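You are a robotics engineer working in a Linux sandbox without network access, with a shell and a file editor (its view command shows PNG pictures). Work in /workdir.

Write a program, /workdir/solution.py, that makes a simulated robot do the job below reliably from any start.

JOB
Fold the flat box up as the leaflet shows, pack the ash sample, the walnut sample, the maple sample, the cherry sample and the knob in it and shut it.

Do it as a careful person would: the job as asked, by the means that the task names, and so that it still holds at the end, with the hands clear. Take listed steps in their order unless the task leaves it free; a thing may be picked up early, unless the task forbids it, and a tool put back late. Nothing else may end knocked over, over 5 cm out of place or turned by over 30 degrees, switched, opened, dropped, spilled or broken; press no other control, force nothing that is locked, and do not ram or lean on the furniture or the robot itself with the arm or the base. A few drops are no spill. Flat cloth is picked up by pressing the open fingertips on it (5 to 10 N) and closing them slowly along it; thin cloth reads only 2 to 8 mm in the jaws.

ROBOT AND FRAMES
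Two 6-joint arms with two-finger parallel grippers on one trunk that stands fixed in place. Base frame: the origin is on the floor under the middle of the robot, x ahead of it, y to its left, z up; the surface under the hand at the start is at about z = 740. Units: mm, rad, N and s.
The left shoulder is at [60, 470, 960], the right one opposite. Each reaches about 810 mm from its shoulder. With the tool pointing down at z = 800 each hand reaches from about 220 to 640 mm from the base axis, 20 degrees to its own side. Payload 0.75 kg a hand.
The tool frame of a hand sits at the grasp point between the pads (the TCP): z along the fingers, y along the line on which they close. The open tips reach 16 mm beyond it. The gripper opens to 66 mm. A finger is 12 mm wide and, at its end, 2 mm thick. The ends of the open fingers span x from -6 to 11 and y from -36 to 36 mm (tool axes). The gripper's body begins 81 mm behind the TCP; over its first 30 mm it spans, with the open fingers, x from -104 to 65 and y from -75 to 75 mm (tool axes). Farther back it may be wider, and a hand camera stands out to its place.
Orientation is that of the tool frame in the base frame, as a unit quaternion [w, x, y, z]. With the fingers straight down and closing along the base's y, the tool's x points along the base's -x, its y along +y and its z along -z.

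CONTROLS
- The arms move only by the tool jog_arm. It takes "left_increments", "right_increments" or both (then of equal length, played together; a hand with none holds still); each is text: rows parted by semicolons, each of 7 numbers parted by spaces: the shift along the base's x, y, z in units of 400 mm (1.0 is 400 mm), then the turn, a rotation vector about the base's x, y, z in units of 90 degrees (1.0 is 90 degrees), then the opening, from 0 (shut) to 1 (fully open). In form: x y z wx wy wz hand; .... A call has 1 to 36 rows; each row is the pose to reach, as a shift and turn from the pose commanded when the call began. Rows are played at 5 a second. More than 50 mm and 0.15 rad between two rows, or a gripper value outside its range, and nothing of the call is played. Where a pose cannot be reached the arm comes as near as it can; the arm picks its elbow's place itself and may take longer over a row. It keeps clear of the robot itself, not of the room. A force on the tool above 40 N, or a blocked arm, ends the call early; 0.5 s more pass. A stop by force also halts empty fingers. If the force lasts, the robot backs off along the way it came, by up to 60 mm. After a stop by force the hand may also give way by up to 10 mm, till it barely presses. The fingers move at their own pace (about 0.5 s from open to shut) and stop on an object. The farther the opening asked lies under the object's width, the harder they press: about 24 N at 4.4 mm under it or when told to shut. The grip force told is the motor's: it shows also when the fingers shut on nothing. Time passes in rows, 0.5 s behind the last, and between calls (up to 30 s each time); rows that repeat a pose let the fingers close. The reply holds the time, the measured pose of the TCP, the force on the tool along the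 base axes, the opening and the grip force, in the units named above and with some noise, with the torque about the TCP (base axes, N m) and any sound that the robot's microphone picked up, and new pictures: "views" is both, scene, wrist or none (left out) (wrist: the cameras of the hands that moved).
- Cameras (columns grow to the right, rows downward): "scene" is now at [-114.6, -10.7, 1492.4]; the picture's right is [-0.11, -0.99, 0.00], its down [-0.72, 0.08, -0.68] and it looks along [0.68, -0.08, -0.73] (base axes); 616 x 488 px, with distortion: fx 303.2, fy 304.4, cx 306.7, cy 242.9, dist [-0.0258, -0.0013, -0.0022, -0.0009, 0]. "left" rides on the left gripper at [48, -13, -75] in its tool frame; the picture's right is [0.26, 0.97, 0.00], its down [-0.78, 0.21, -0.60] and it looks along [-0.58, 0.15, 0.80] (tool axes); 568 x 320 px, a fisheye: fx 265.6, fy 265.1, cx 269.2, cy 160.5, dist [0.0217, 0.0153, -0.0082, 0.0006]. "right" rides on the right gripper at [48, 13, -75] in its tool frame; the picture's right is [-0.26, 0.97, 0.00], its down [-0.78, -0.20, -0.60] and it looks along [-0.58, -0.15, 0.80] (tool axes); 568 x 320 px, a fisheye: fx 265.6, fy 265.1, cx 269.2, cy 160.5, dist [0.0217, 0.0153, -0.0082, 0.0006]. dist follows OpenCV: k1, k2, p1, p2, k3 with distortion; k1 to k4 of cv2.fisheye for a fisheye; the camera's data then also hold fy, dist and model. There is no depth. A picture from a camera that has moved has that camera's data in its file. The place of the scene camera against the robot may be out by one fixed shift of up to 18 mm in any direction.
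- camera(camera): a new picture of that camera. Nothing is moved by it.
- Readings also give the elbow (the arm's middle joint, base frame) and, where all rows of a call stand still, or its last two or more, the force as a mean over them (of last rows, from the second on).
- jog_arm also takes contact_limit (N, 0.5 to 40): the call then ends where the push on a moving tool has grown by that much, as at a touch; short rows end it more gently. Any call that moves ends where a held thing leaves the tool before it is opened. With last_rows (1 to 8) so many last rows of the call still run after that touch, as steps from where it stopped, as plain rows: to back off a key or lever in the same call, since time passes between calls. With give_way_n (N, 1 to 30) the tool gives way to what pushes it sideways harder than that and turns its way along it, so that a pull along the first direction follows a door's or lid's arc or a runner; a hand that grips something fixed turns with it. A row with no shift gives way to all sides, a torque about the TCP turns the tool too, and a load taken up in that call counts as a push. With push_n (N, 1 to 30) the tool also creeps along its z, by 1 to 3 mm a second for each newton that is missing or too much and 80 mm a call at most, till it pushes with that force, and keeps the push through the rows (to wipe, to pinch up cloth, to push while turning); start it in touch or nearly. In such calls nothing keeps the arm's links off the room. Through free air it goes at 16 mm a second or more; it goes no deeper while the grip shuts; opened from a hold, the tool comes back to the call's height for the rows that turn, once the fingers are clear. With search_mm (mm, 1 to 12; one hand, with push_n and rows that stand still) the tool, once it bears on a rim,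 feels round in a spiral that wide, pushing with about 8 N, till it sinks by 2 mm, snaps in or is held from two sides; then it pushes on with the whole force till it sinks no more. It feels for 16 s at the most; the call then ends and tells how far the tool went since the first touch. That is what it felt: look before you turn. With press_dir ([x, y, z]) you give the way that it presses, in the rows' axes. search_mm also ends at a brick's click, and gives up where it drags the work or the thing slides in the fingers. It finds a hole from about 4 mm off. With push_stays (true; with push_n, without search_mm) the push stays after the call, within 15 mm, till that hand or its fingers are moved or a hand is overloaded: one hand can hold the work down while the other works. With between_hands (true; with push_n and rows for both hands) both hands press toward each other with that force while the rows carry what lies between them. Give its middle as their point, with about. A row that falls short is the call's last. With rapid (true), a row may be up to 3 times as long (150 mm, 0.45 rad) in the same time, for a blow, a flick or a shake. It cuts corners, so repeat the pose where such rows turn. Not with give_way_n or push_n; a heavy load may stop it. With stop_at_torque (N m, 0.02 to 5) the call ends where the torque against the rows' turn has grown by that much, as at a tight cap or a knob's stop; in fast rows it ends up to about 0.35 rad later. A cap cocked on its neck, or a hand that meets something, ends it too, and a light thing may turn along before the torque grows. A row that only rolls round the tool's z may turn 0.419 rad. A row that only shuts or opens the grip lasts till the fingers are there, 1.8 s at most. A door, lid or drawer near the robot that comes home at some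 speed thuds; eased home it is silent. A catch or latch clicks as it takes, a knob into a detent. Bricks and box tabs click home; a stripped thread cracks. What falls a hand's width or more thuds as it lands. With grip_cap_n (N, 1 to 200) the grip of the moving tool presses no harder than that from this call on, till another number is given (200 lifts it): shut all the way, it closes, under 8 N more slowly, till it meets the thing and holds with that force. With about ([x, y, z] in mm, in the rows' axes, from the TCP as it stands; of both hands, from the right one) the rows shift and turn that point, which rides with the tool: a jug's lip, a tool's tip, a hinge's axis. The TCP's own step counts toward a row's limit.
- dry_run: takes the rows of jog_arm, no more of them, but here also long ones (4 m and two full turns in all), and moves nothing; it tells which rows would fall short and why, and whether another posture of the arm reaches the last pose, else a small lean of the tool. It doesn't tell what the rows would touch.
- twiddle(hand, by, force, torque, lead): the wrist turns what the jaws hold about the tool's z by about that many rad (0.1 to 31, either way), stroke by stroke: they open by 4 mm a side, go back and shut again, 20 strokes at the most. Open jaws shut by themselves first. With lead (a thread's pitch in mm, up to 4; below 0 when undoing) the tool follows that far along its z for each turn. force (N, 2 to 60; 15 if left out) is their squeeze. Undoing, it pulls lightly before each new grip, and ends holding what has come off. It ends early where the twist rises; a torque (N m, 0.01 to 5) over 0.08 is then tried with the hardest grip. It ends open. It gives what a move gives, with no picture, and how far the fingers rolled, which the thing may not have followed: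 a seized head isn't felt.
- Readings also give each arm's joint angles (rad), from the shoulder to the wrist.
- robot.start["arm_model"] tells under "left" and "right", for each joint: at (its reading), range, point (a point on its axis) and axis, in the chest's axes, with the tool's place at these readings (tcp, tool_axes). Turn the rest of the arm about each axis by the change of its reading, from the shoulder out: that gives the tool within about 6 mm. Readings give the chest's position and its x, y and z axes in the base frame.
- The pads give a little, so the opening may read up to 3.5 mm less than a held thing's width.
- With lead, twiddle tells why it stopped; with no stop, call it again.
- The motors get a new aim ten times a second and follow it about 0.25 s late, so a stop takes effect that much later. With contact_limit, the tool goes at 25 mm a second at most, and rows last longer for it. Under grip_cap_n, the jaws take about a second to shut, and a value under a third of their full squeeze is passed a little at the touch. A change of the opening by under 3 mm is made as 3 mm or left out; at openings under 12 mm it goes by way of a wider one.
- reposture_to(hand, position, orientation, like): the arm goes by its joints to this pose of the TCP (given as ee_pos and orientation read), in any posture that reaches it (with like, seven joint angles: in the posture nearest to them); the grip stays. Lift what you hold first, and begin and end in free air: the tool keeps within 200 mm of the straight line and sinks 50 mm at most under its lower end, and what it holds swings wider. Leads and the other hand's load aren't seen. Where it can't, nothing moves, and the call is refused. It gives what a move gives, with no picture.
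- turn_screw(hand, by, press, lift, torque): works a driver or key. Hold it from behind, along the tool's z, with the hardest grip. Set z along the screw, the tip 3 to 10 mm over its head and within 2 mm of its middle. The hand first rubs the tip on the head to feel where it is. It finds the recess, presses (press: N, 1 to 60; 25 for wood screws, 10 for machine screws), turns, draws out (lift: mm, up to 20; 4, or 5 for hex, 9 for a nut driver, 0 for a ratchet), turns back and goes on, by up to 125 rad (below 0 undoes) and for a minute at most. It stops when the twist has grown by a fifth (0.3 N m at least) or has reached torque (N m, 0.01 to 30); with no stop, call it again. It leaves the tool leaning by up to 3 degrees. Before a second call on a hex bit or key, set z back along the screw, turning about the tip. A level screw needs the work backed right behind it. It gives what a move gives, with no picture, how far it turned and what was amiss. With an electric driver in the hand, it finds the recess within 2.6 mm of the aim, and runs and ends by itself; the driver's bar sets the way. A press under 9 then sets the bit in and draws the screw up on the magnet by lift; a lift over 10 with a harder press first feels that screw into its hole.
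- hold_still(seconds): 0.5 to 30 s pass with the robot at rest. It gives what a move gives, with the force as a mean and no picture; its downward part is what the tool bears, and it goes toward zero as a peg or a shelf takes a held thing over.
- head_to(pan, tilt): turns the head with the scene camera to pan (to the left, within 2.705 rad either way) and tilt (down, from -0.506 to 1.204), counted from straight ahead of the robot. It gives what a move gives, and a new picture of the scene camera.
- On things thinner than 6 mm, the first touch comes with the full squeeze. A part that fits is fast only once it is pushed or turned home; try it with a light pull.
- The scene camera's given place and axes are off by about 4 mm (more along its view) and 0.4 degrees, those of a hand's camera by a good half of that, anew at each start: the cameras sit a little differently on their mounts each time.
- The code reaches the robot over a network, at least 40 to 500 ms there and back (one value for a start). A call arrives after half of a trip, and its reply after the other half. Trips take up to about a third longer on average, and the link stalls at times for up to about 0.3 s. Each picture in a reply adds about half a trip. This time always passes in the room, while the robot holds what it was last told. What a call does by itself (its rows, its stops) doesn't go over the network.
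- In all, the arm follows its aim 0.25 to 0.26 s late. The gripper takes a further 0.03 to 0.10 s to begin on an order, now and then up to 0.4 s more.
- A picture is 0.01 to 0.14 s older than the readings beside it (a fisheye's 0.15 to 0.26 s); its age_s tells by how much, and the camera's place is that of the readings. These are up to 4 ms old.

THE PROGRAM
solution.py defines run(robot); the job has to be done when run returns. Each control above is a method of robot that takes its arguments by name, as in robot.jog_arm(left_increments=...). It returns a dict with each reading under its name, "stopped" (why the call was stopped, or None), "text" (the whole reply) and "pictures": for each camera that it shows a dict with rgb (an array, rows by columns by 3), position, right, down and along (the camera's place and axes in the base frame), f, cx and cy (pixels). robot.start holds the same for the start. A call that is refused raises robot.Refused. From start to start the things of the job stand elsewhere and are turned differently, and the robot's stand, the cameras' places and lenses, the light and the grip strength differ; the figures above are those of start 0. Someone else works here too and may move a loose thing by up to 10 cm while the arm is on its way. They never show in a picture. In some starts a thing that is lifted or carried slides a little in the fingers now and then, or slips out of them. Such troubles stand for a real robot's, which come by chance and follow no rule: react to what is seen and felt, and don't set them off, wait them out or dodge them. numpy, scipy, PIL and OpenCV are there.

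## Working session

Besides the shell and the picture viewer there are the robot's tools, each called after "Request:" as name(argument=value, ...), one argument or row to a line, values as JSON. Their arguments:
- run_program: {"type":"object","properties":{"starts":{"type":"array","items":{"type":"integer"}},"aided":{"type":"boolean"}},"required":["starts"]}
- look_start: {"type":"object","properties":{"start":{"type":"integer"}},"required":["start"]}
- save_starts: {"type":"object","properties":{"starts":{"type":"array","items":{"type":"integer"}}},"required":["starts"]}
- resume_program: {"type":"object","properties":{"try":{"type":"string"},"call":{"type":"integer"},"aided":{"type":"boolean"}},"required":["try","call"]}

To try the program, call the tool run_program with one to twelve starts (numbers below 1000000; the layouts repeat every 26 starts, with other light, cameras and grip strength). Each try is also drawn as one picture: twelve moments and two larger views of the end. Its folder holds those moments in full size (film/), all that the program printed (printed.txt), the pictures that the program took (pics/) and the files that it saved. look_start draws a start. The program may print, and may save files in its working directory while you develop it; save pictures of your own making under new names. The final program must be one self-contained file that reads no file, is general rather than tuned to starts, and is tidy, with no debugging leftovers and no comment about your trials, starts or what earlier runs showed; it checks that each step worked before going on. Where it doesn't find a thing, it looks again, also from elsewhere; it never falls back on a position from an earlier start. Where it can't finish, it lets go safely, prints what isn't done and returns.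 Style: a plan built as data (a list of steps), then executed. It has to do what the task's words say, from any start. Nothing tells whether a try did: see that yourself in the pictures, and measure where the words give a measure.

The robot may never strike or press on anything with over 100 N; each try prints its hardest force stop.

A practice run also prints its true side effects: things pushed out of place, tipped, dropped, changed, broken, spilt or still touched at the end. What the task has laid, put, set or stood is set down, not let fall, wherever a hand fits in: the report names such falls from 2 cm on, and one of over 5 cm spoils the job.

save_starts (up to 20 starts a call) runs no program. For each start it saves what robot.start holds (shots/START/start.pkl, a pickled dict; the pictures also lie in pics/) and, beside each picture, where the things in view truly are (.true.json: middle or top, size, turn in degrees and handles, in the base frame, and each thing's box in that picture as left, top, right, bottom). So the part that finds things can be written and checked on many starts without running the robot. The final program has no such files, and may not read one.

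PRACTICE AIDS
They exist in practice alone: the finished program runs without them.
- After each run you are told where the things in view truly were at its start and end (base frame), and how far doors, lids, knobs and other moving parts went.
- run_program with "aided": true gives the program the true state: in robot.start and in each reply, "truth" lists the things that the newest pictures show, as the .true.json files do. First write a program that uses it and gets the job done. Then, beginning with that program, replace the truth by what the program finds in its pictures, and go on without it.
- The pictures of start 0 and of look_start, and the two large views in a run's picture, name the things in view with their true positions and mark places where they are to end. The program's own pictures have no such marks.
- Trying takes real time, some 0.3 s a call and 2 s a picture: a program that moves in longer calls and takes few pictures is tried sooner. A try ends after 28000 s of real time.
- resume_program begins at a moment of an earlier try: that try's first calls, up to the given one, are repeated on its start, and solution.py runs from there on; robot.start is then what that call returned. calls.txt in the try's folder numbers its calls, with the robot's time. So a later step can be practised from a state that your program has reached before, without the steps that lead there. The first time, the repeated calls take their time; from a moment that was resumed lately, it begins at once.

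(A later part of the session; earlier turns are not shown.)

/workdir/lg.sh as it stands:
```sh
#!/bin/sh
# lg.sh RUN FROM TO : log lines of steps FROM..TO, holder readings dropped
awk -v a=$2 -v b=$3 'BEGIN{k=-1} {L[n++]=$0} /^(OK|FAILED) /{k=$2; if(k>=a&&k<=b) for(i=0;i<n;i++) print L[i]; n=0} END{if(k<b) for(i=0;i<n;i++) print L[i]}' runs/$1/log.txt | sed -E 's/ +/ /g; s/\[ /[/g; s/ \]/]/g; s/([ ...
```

```bash
cd /workdir && for s in 0 18 12; do echo == $s; ./lg.sh 051_start$s 9 9 | head -16; done
```

```text
== 0
 look414 [413.5 38.1 -0.6] err[-1.2 0.2 0.1] fit[232]/[2] fw 44/45 wt 16/6 iw 11/19 ns 90/84
 415 l[0.6 130.1 127.2] d[0.6 -1.9 2.2] g66 
 look417 l [414.3 37.4 -0.6] err[-0.4 -0.4 0.1] fit[231 57]/[1 5] wt 17/6 iw 12/19 ns 90/84
 418 l[-0.5 129.6 55.2] d[-0.5 -2.4 0.1] g66 
 419 l[-1 131.2 53.8] d[-1 -0.8 -1.2] g66 
 420 l[-2.1 44.7 72.3] d[-2.1 -2.2 1.1] g66 r[0.4 -33.3 7] d[0.7 0.6 -0.2] g0 nfe=96 fw=91 wt=16 iw=31 ffe=103 
 421 l[-7 41.8 38.3] d[-7 -5.8 -8.3] g50 r[0.4 -33.1 6.9] d[0.6 0.9 -0.3] g0 ns=89 nfe=89 fw=88 wt=88 iw=46 ffe=89 
 422 l[3.5 119.7 119.6] d[3.5 3.6 -2.3] g50 r[0.4 -33.2 6.8] d[0.6 0.7 -0.3] g0 fw=50 wt=45 iw=24 
crease the top of the front wall: the top of the front wall has not given
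 423 l[8.1 126.6 219.6] d[4.5 4.6 0] g64 
 424 r[1.3 -66 94.7] d[1.4 -1.7 -1.3] g14 fs=88 [416.3 37.3 -0.1]
 425 l[-83.1 297.8 163.2] d[4.1 1.3 4.5] g64 
 426 r[-82 -370.6 162.9] d[2.5 1.2 3.9] g66 
 429 l[-85.5 297.4 159.1] d[1.8 0.9 0.4] g64 
 430 r[-84.1 -372.4 161.9] d[0.4 -0.6 2.9] g66 
 look431 [414.7 37.7 -0.2] err[-0.8 -0.1 0.1] fit[241]/[46] fw 42/50 wt 17/45 iw 12/24 nfe 95/89
== 18
 look399 [412.1 40.6 -0.3] err[-0.3 0.1 -0.1] fit[221]/[2] fw 41/44 wt 18/8 iw 12/20
 400 l[-3.6 128.6 125.4] d[-3.6 -4.7 1.9] g66 
 look402 l [413.2 40 -0.3] err[0.8 -0.5 -0.1] fit[222 57]/[2 5] wt 19/8 iw 12/20
 403 l[-2.5 130.4 53.3] d[-2.5 -2.8 -0.2] g66 
 404 l[-0.6 132.7 53.1] d[-0.6 -0.6 -0.4] g66 
 405 l[-0.9 45.4 71.3] d[-0.9 -0.7 0.7] g66 r[0.7 -36.2 6.2] d[0.5 -2.8 -0.9] g0 nfe=96 fw=91 wt=18 ffe=109 iw=32 
 406 l[-3.6 41.6 45.6] d[-3.6 -6 -1.1] g50 r[0.9 -36 6.1] d[0.7 -2.6 -1] g0 nfe=93 wt=37 ffe=97 iw=91 
 407 l[3.4 119.1 121.2] d[3.4 3 -0.8] g51 r[0.6 -36.1 6.2] d[0.5 -2.7 -0.9] g0 ns=84 fw=46 wt=20 ffe=90 iw=45 
 look409 l [412.9 40.9 -0.3] err[0.6 0.2 -0.1] fit[240 108]/[3 4] fw 39/46 wt 57/20 iw 15/45
OK 9 crease the top of the front wall call 409 t 750.5 cpu 2 ns=84 nfe=93 fw=46 wt=20 iw=45
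== 12
 look376 [413 36.4 -1.4] err[-0.5 -0.2 -0] fit[209]/[2] fw 42/45 wt 15/14
 377 l[-2.7 132.4 122.6] d[-2.7 -2.7 -0.6] g66 
 380 l[-1.9 132.8 52.1] d[-1.9 -2.3 -1.1] g66 
 381 l[-0.6 134.5 52] d[-0.6 -0.6 -1.2] g66 
 382 l[-1.9 46.8 73.3] d[-1.9 -0.5 1.9] g66 r[2.5 -35.1 6.2] d[1.5 -2.2 -1] g0 nfe=104 fw=92 wt=29 iw=14 ffe=114 
 383 l[-10.4 34.5 62.1] d[-10.4 -13 15.4] g50 r[2.9 -34.3 6] d[1.9 -1.4 -1.2] g0 nfe=120 wt=63 iw=24 ffe=118 fs=84 
 384 l[1.5 119.5 120.4] d[1.5 3.4 -1.6] g50 r[2.4 -34.5 6.1] d[1.3 -1.7 -1] g0 fw=52 wt=35 iw=10 ffe=91 
crease the top of the front wall: the top of the front wall has not given
 385 l[3.9 126.4 221] d[2.3 4.2 0.7] g64 nfe=91 
 386 r[-2.1 -66.5 90.9] d[-3.8 -0.9 -4.5] g14 [408.7 36.9 -0.7]
 387 l[-91.2 286.5 170.5] d[-0.6 -0.2 6.3] g64 
 388 r[-75.3 -374 160.9] d[-3.6 1.7 2.2] g66 
 391 l[-90.4 286.2 165.2] d[0.3 -0.5 1.1] g64 
 392 r[-70.1 -376.4 159.5] d[1.6 -0.7 0.8] g66 
 look393 [411.8 35.4 -1.1] err[-1 0.4 0.1] fit[247]/[42] fw 44/52 wt 15/34
 394 r[-2.6 -35.6 70.6] d[-2.6 -0.6 -2.4] g0 
```

```bash
cd /workdir && ls runs | grep 050; for s in $(ls runs | grep 050_ ); do echo == $s; ./lg.sh $s 9 10 | grep -v look | sed -E 's/ r\[[^]]*\] d\[[^]]*\] g[0-9]+//' | head -14; done
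```

```text
050_start0
050_start12
050_start14
050_start18
050_start3
050_start8
== 050_start0
 334 l[-0.2 198.3 123.8] d[-0.2 0.7 -1.5] g66 nfe=91 
 337 l[1.6 196.9 67] d[1.6 -0.7 1.6] g66 
 339 l[-3.4 71.8 46.9] d[-3.4 -3.1 -0.4] g51 nfe=97 fw=91 wt=54 iw=48 ffe=99 
 340 l[-1.7 76.2 22.7] d[-1.7 -2.3 -1.9] g51 nfe=93 iw=79 ffe=93 
 341 l[-4 80.9 10.9] d[-4 -4.4 -3.1] g51 nfe=89 fw=88 iw=89 ffe=89 
 342 l[-6.2 72.7 4.5] d[-6.2 -0.3 -6.5] g40 wt=49 iw=86 
 STOP 343 stopped in row 4 (left hand): the held thing left the tool; the commanded pose is now the measured one
 344 l[-5.4 76.3 1.5] d[-5.4 -0.7 -7.5] g33 wt=42 iw=105 
 345 l[-5.4 79 1.2] d[-5.4 -2 -5.8] g26 iw=115 fs=87 
 346 l[-5.2 79.5 1.3] d[-5.2 -5.5 -4.7] g24 fw=90 wt=39 iw=120 
 347 l[-6.3 80 1.2] d[-6.3 -7.8 -4.8] g23 wt=36 iw=122 
 348 l[-6.4 80 1.2] d[-6.4 -7.8 -4.8] g23 
 349 l[1.2 69.3 13] d[1.2 -2.7 5] g61 fw=75 wt=29 iw=72 
 350 l[1.3 68.5 82.1] d[1.3 -3.5 4.1] g60 fw=52 [413.1 35.4 -0.4]
== 050_start12
== 050_start14
 387 l[0.7 193.8 122.6] d[0.7 -3.9 -2.8] g66 
 390 l[-0.2 197.4 66.9] d[-0.2 -0.2 1.6] g66 
 392 l[-0.3 74.5 47.8] d[-0.3 -0.4 0.5] g50 fw=91 wt=24 iw=81 
 393 l[-1.6 78.2 21.9] d[-1.6 -0.3 -2.6] g50 nfe=89 fw=87 wt=21 iw=109 
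 394 l[-2.9 80.8 12.2] d[-2.9 -4.4 -1.7] g51 wt=19 iw=113 
 395 l[-3 75.8 5.8] d[-3 2.8 -5.2] g39 fw=84 wt=15 iw=110 
 396 l[-2.8 76 5.7] d[-2.8 -1 -3.3] g38 
 397 l[-2.5 75.9 5.8] d[-2.5 -5.1 -1.2] g38 ffe=91 
 398 l[-2.6 76.1 5.8] d[-2.6 -8.9 -0.2] g38 fw=82 iw=112 
 399 l[-2.5 76.7 6.1] d[-2.5 -11.1 0.1] g38 ffe=90 
 400 l[-2.6 77 6.1] d[-2.6 -10.7 0.1] g38 
 401 l[1.9 75.9 7] d[1.9 3.9 -1] g60 fw=70 wt=11 iw=66 
 402 l[1.6 74.2 76.3] d[1.6 2.2 -1.7] g60 fw=57 
roll the inner wall over the ears: the inner wall does not lie against the front wall
== 050_start18
 372 l[-0.2 196.1 125.8] d[-0.2 -1.5 0.5] g66 
 375 l[0.6 197.4 65.3] d[0.6 -0.3 -0] g66 
 377 l[-3.2 73.7 45.3] d[-3.2 -1.3 -2] g52 nfe=95 fw=91 wt=58 ffe=95 iw=46 
 378 l[-2 77.4 22.9] d[-2 -1.1 -1.7] g52 nfe=93 iw=75 
 379 l[-4.6 80.8 11] d[-4.6 -4.4 -3] g49 nfe=89 fw=88 ffe=89 iw=84 
 380 l[-5.3 74.2 4.4] d[-5.3 1.2 -6.6] g40 wt=54 iw=82 
 381 l[-5.3 77 1.7] d[-5.3 0 -7.3] g34 wt=37 iw=106 
 382 l[-5.2 77.3 1.7] d[-5.2 -3.7 -5.3] g33 wt=32 iw=112 
 383 l[-5.4 77.7 1.5] d[-5.4 -7.3 -4.5] g32 wt=30 iw=114 
 384 l[-5.4 77.8 1.5] d[-5.4 -10 -4.5] g32 
 385 l[-5.5 78 1.5] d[-5.5 -9.8 -4.5] g32 fs=87 
 386 l[-2.5 72.5 6] d[-2.5 0.5 -2] g60 fw=73 iw=67 
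 387 l[-2.1 71.1 75] d[-2.1 -0.9 -3] g60 fw=52 
roll the inner wall over the ears: the inner wall does not lie against the front wall
== 050_start3
 323 l[1.9 199.6 124.9] d[1.9 2 -0.4] g66 ffe=90 
 326 l[0.5 200.4 66.9] d[0.5 2.8 1.6] g66 
 328 l[-4.9 73.3 44.2] d[-4.9 -1.7 -3.1] g52 nfe=94 ns=89 fw=91 wt=90 iw=12 ffe=93 
 329 l[-3.9 75.5 23.6] d[-3.9 -2.9 -0.9] g49 wt=98 iw=31 
 330 l[-4.2 81.3 12.7] d[-4.2 -3.9 -1.3] g49 nfe=92 iw=46 ffe=92 
 331 l[-7.7 73.5 4.9] d[-7.7 0.5 -6.1] g39 nfe=90 fw=89 ffe=90 
 STOP 332 stopped in row 3 (left hand): the held thing left the tool; the commanded pose is now the measured one
 333 l[-8.1 77.5 3.4] d[-8.1 0.5 -5.6] g33 wt=96 iw=55 
 334 l[-7.6 79.7 3.2] d[-7.6 -1.3 -3.8] g26 iw=63 
 335 l[-7.5 82.2 3.1] d[-7.5 -2.8 -2.9] g20 wt=82 iw=84 
 336 l[-7 87.7 3.4] d[-7 -0 -2.6] g8 wt=71 iw=110 
 337 l[-6.9 87.7 3.4] d[-6.9 -0 -2.6] g8 
 338 l[-1.9 68.6 14.7] d[-1.9 -3.4 6.7] g60 
 339 l[-1.7 68.3 81.8] d[-1.7 -3.7 3.8] g60 
== 050_start8
```

```bash
cd /workdir && for s in 0 8 14 18 12; do echo == $s; grep -E "^OK [2-8] |bent" runs/051_start$s/log.txt | sed -E 's/call [0-9]+ t [0-9.]+ cpu [0-9]+//; s/ +/ /g' | cut -c1-110; done
```

```text
== 0
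 bent222 160 torque 328 F[ 4.7 0. -11.5] ns=158 nfe=-68 nbe=-68
OK 2 fold the near side ns=90 nfe=-33 nbe=-33
OK 3 fold the near back ear ns=82 nbe=92
 bent333 163 torque 372 F[ -7.4 0. -18.4] fbe=-76 fs=160 ffe=-76
OK 4 fold the far side fbe=-38 fs=91 ffe=-38
OK 5 fold the far back ear fbe=94
OK 6 fold the far front ear fs=89 ffe=91
OK 7 fold the near front ear ns=84 nfe=91
OK 8 raise the front wall fw=45 wt=6 iw=19
== 8
 bent206 161 torque 196 F[ 5.8 0. -14.4] ns=159 nfe=-71 nbe=-71
OK 2 fold the near side ns=90 nfe=-34 nbe=-34
OK 3 fold the near back ear ns=82 nbe=92
 bent274 164 torque 401 F[ -7.9 0. -19.5] fs=160 ffe=-75 fbe=-75
OK 4 fold the far side fs=90 ffe=-36 fbe=-36
OK 5 fold the far back ear fbe=91
OK 6 fold the far front ear fs=88 ffe=90
OK 7 fold the near front ear ns=84 nfe=90
OK 8 raise the front wall fw=45 wt=8 iw=16
== 14
 bent282 160 torque 324 F[ 4.8 0. -11.8] ns=158 nbe=-69 nfe=-69
OK 2 fold the near side ns=90 nbe=-34 nfe=-34
OK 3 fold the near back ear ns=85 nbe=91
 bent344 161 torque 322 F[ -7.6 0. -18.9] fs=160 fbe=-75 ffe=-75
OK 4 fold the far side fs=91 fbe=-37 ffe=-37
OK 5 fold the far back ear fbe=93
OK 6 fold the far front ear fs=89 ffe=92
OK 7 fold the near front ear ns=84 nfe=94
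OK 8 raise the front wall fw=45 wt=6 iw=20
== 18
 bent256 158 torque 280 F[ 3.6 0. -8.8] ns=156 nbe=-61 nfe=-61
OK 2 fold the near side ns=86 nbe=-30 nfe=-30
OK 3 fold the near back ear ns=82 nbe=94
 bent318 163 torque 390 F[ -7.5 0. -18.7] fs=160 fbe=-76 ffe=-76
OK 4 fold the far side fs=91 fbe=-37 ffe=-37
OK 5 fold the far back ear fbe=91
OK 6 fold the far front ear fs=88 ffe=90
OK 7 fold the near front ear ns=82 nfe=90
OK 8 raise the front wall fw=44 wt=8 iw=20
== 12
 bent225 159 torque 302 F[ 3.7 0. -9.2] nfe=-62 ns=156 nbe=-62
OK 2 fold the near side nfe=-29 ns=86 nbe=-29
OK 3 fold the near back ear ns=83 nbe=93
 bent294 163 torque 353 F[ -7.8 0. -19.4] ffe=-74 fs=160 fbe=-74
OK 4 fold the far side ffe=-36 fs=90 fbe=-36
OK 5 fold the far back ear fbe=91
OK 6 fold the far front ear ffe=91 fs=86
OK 7 fold the near front ear nfe=91 ns=84
OK 8 raise the front wall fw=45 wt=14 iw=9
```

```bash
cd /workdir && for k in 3 5 6 7; do for s in 0 8 14 18 12; do echo -n "$k/$s: "; ./lg.sh 051_start$s $k $k | grep -E "^ [0-9]+ [lr]" | grep -E "[nf][fb]e=|[nf]s=" | head -4 | sed -E 's/^ [0-9]+ [lr]\[[^]]*\] //; s/ g[0-9]+//; s/ \[[-0-9. ]*\]$//' | tr '\n' '|' | cut -c1-200; echo; done; done
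```

```text
3/0: d[-1.4 -0.2 -1] ns=94 nbe=31 |d[1.4 -22.3 -5.5] ns=102 nbe=33 bw=-6|d[12.9 -32 -3.4] ns=84 nbe=65 bw=-0|d[1.3 -1 4.5] nbe=47 |

3/8: d[-4.2 -0.3 -0.7] nbe=27 |d[-3 -2.2 -2.2] nbe=87|d[-1.7 -2.2 -1] ns=84 nbe=143 |d[2 -2.1 -1.5] ns=82 nbe=172 |

3/14: d[-2.4 0.7 -0.9] nbe=34 |d[-0.5 -2 -1.3] nbe=91|d[-0.4 -3.5 -1.2] nbe=135 |d[-0.7 -2.2 -1.6] ns=88 nbe=168 |

3/18: d[-2.2 1.7 -0.2] ns=90 nbe=32 |d[-1.3 -0.4 -1.2] nbe=95 |d[0.8 -0.3 -0.3] ns=86 nbe=137 |d[-1.9 0.1 -1.5] ns=83 nbe=169 |

3/12: d[-0.9 -1.2 -1.6] ns=88 nbe=30 |d[-0.9 -2.1 -3.5] nbe=92 |d[0.4 -2.1 -2.1] ns=85 nbe=136 |d[-0.3 -0.2 -2.9] nbe=168 |

5/0: d[0.5 0.1 -1.2] fbe=38 |d[1 -1.9 0.2] fbe=99 |d[-0.3 -0.2 -0.3] fbe=143 |d[0.5 -0.3 0] fbe=172 fs=90 |

5/8: d[0.5 0.6 -0] fs=93 fbe=38 |d[0.5 -1.2 1.3] fbe=100 |d[-1.2 -1.2 1.4] fbe=141 |d[-0.5 -0.9 1.2] fs=91 fbe=172 |

5/14: d[2.5 -0.8 0.6] fbe=35 |d[2.9 -1.5 0.7] fbe=100 |d[1.7 -0.7 1.6] fbe=142 |d[0.8 0 1.9] fbe=172 |

5/18: d[1.2 -0.4 -1.2] fbe=36 |d[2.8 -0.8 0.1] fbe=100 |d[1.4 1.2 -0.3] fbe=143 |d[0.2 0.1 -0.1] fbe=171 |

5/12: d[1.1 0.5 -0.6] fbe=38 |d[1.2 -0.8 -0.5] fbe=100 |d[-0.6 0.9 0] fs=93 fbe=144 |d[-0.4 0.5 -0] fs=90 fbe=172 |

6/0: d[2.3 3.5 -4.2] ffe=33 |d[2.4 4.5 -1] ffe=95 |d[1.7 3.3 -0.3] fs=90 ffe=139 |d[1.1 3.2 -1.1] ffe=170 |

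6/8: d[1.6 4.6 -4.1] ffe=32 |d[3.8 5.7 0] fs=87 ffe=94 |d[2.6 4.2 -0.8] ffe=138 |d[2.5 4 -1.6] ffe=172 |

6/14: d[1.9 1.6 -1.2] ffe=34 |d[2.4 2.8 1.3] fs=89 ffe=97 |d[3 0.9 2.9] ffe=141 |d[2.2 1.7 2.8] ffe=172 |

6/18: d[-0.3 -0.1 -1.9] ns=90|d[-1.1 -1.3 -5.5] ns=87|d[2 3.8 -3.3] ffe=32 |d[3.7 4.4 -0.4] fs=88 ffe=96 |

6/12: d[2.1 -0.2 -1.2] ns=89 |d[-1.8 -1.2 -6] ns=87 |d[4.7 -0.1 -1.9] ffe=33 |d[4.6 1 0.5] ffe=101 fs=88 |

7/0: d[-1.5 1.3 -1.3] ns=91 nfe=30 |d[-2 1.7 -2.1] nfe=91 |d[0.5 1.8 -1.4] ns=88 nfe=135 |d[0.7 0.2 -2.4] nfe=169 |

7/8: d[-1.3 1.6 -0.4] nfe=30 |d[-2.2 1.4 -0.8] nfe=92 |d[-0 2.4 -2.3] nfe=135 |d[-1.2 1.7 -3] ns=87 nfe=171 |

7/14: d[-1 -0.8 1.3] ns=92 nfe=31 |d[-1 0.5 -0.4] nfe=93 |d[1.7 0.8 0.1] ns=90 nfe=136 |d[-1.2 -0 -1.2] ns=88 nfe=171 |

7/18: d[-0.1 -0.2 0.1] ns=90 nfe=30 |d[-0.8 1.2 -0.8] nfe=93 |d[1.4 1.2 -0.4] ns=86 nfe=136 |d[0.8 0.8 -1.7] nfe=168 |

7/12: d[-0.3 -1.4 -0.4] nfe=33 ns=89 |d[1.2 1.8 -0.7] nfe=92 |d[2.1 1.7 -0.7] nfe=135 |d[1.8 1.2 -0.4] nfe=168 ns=87 |
```

```bash
cd /workdir && for s in 14 18; do echo == $s; ./lg.sh 051_start$s 1 1 | head -36 | cut -c1-70; done
```

```text
== 14
 58 l[-25.9 -2.4 75] d[-0.9 -2.4 -2] g66 
 60 l[1.8 -1.5 24.6] d[1.8 -1.5 -0.4] g66 
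 61 l[1 -0.2 21.9] d[1 -0.2 -3.1] g66 
 62 l[-0.2 1 20.9] d[-0.2 1 -4.1] g66 
 63 l[-0.7 2.5 21.1] d[-0.7 2.5 -3.9] g66 
 64 l[1.5 -0.1 18.7] d[1.5 -0.1 8.7] g66 
clear a place to fold: the fingers do not get past the ash sample
 65 l[-220.4 175.9 124.1] d[-4.1 1.4 5.4] g66 
 66 r[4.6 -195.7 264.4] d[0.2 -2.3 0.9] g66 
 67 l[-405.5 329 166.7] d[-2.8 -0.5 6.8] g66 
 68 r[4.6 -197.4 159.9] d[-1 -2.1 -2.2] g66 
 71 l[-402.4 330.7 159.3] d[0.2 1.3 -0.6] g66 
 72 r[7.3 -196.9 165.7] d[1.7 -1.5 3.6] g66 
 75 l[-27.5 -0.5 78.5] d[-2.5 -0.5 1.5] g66 
 77 l[1.8 0.2 22.9] d[1.8 0.2 -2.1] g66 
 78 l[2.1 -0.1 23.1] d[2.1 -0.1 -1.9] g66 
 79 l[2.1 -0 23.1] d[2.1 -0 -1.9] g66 
 80 l[0.6 1.2 21.7] d[0.6 1.2 -3.3] g66 
 81 l[0.1 1.5 15.7] d[0.1 1.5 5.7] g66 
 82 l[0 1.4 13.9] d[0 1.4 6.9] g47 
 83 l[3.8 -4.1 55.2] d[3.8 -4.1 5.4] g47 
 84 l[-1.3 -0.8 36.3] d[-1.4 -0.8 -1.6] g47 
 85 l[-3.3 -3.8 35.9] d[-3.4 -3.8 -2] g47 
 86 l[-0.9 -1.3 37.2] d[-0.9 -1.3 -0.7] g47 
 87 l[0.5 2.8 29] d[0.5 2.8 3.1] g47 
 88 l[1.2 3.4 21.3] d[1.1 3.4 3.5] g47 
 89 l[1 3 14.4] d[1 3 1.6] g47 
 90 l[1 3.9 18.5] d[0.9 3.9 4.1] g53 
 91 l[1.5 6.7 66.3] d[1.5 6.7 5.9] g53 
 put91 ash sample w47.1 err[-8.1 0.2 0 0 0]
 92 l[-399.1 330.3 165.2] d[3.5 0.7 5.2] g66 
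 95 l[-25.4 -1.7 72.8] d[-0.4 -1.7 -4.2] g66 
 97 l[0.7 2 25.8] d[0.7 2 0.8] g66 
 98 l[2.7 2.1 24.2] d[2.7 2.1 -0.8] g66 
 99 l[2.4 1.7 24.2] d[2.4 1.7 -0.8] g66 
 100 l[0.7 0.2 24.5] d[0.7 0.2 -0.5] g66 
== 18
 50 l[-26.1 -0.6 75.1] d[-1.1 -0.6 -1.9] g66 
 52 l[2.2 1.1 24.1] d[2.2 1.1 -0.9] g66 
 53 l[2.9 0.9 24.2] d[2.9 0.9 -0.8] g66 
 54 l[0.5 2 21.8] d[0.5 2 -3.2] g66 
 55 l[-0.8 2.2 21.5] d[-0.8 2.2 -3.5] g66 
 56 l[0.2 1.3 18.2] d[0.2 1.3 8.2] g66 
clear a place to fold: the fingers do not get past the cherry sample
 57 l[-209.8 301.6 122.3] d[-4 -0.7 4] g66 
 58 r[-25.9 -189.4 261.9] d[-1.9 1.2 1.5] g66 
 59 l[-401.8 353.8 165.8] d[-3.3 -3 5.3] g66 
 60 r[-24 -189.4 158.7] d[-1.2 1 -0.2] g66 
 63 l[-398.5 356.6 161.5] d[-0 -0.2 0.9] g66 
 64 r[-23.6 -188.6 160.1] d[-0.8 1.8 1.2] g66 
 67 l[-25.2 -0.7 76.2] d[-0.2 -0.7 -0.8] g66 
 69 l[0.4 1.2 23.8] d[0.4 1.2 -1.2] g66 
 70 l[2.1 0.7 9.9] d[2.1 0.7 -0.1] g66 
 71 l[0.2 1.3 5.3] d[0.2 1.3 -1.7] g47 
 72 l[1.1 1.8 42.8] d[0.9 1.8 1.5] g47 
 73 l[-0.4 -0.2 29.4] d[-0.6 -0.2 0.1] g47 
 74 l[-0.5 0.2 17] d[-0.7 0.2 -0.3] g47 
 75 l[-1 0.2 8.8] d[-1.2 0.2 -0.4] g47 
 76 l[-0.7 0.2 4.7] d[-0.9 0.2 0.4] g47 
 77 l[-1.4 -0 3.8] d[-1.6 -0 -0.9] g53 
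 78 l[0.5 2.7 52.4] d[0.3 2.7 1.7] g53 
 79 l[-397.5 356.6 162.1] d[1 -0.2 1.6] g66 
 82 l[-28 0.5 72.7] d[-3 0.5 -4.3] g66 
 84 l[1.5 2.2 23.6] d[1.5 2.2 -1.4] g66 
 85 l[2 1 23.7] d[2 1 -1.3] g66 
 86 l[2.2 0.4 24.1] d[2.2 0.4 -0.9] g66 
 87 l[1.3 1.2 24.6] d[1.3 1.2 -0.4] g66 
 88 l[0.4 -0.1 11.4] d[0.4 -0.1 1.4] g66 
 89 l[0.6 -0.3 8.4] d[0.6 -0.3 1.4] g47 
 90 l[4.3 -0.2 46.9] d[3.8 -0.2 2.5] g47 
 91 l[0.3 -0.9 32.9] d[-0.3 -0.9 0.5] g47 
 92 l[-0.1 0.3 20.4] d[-0.7 0.3 -0] g47 
 93 l[-0.1 0.5 13.2] d[-0.7 0.5 0.8] g47 
```

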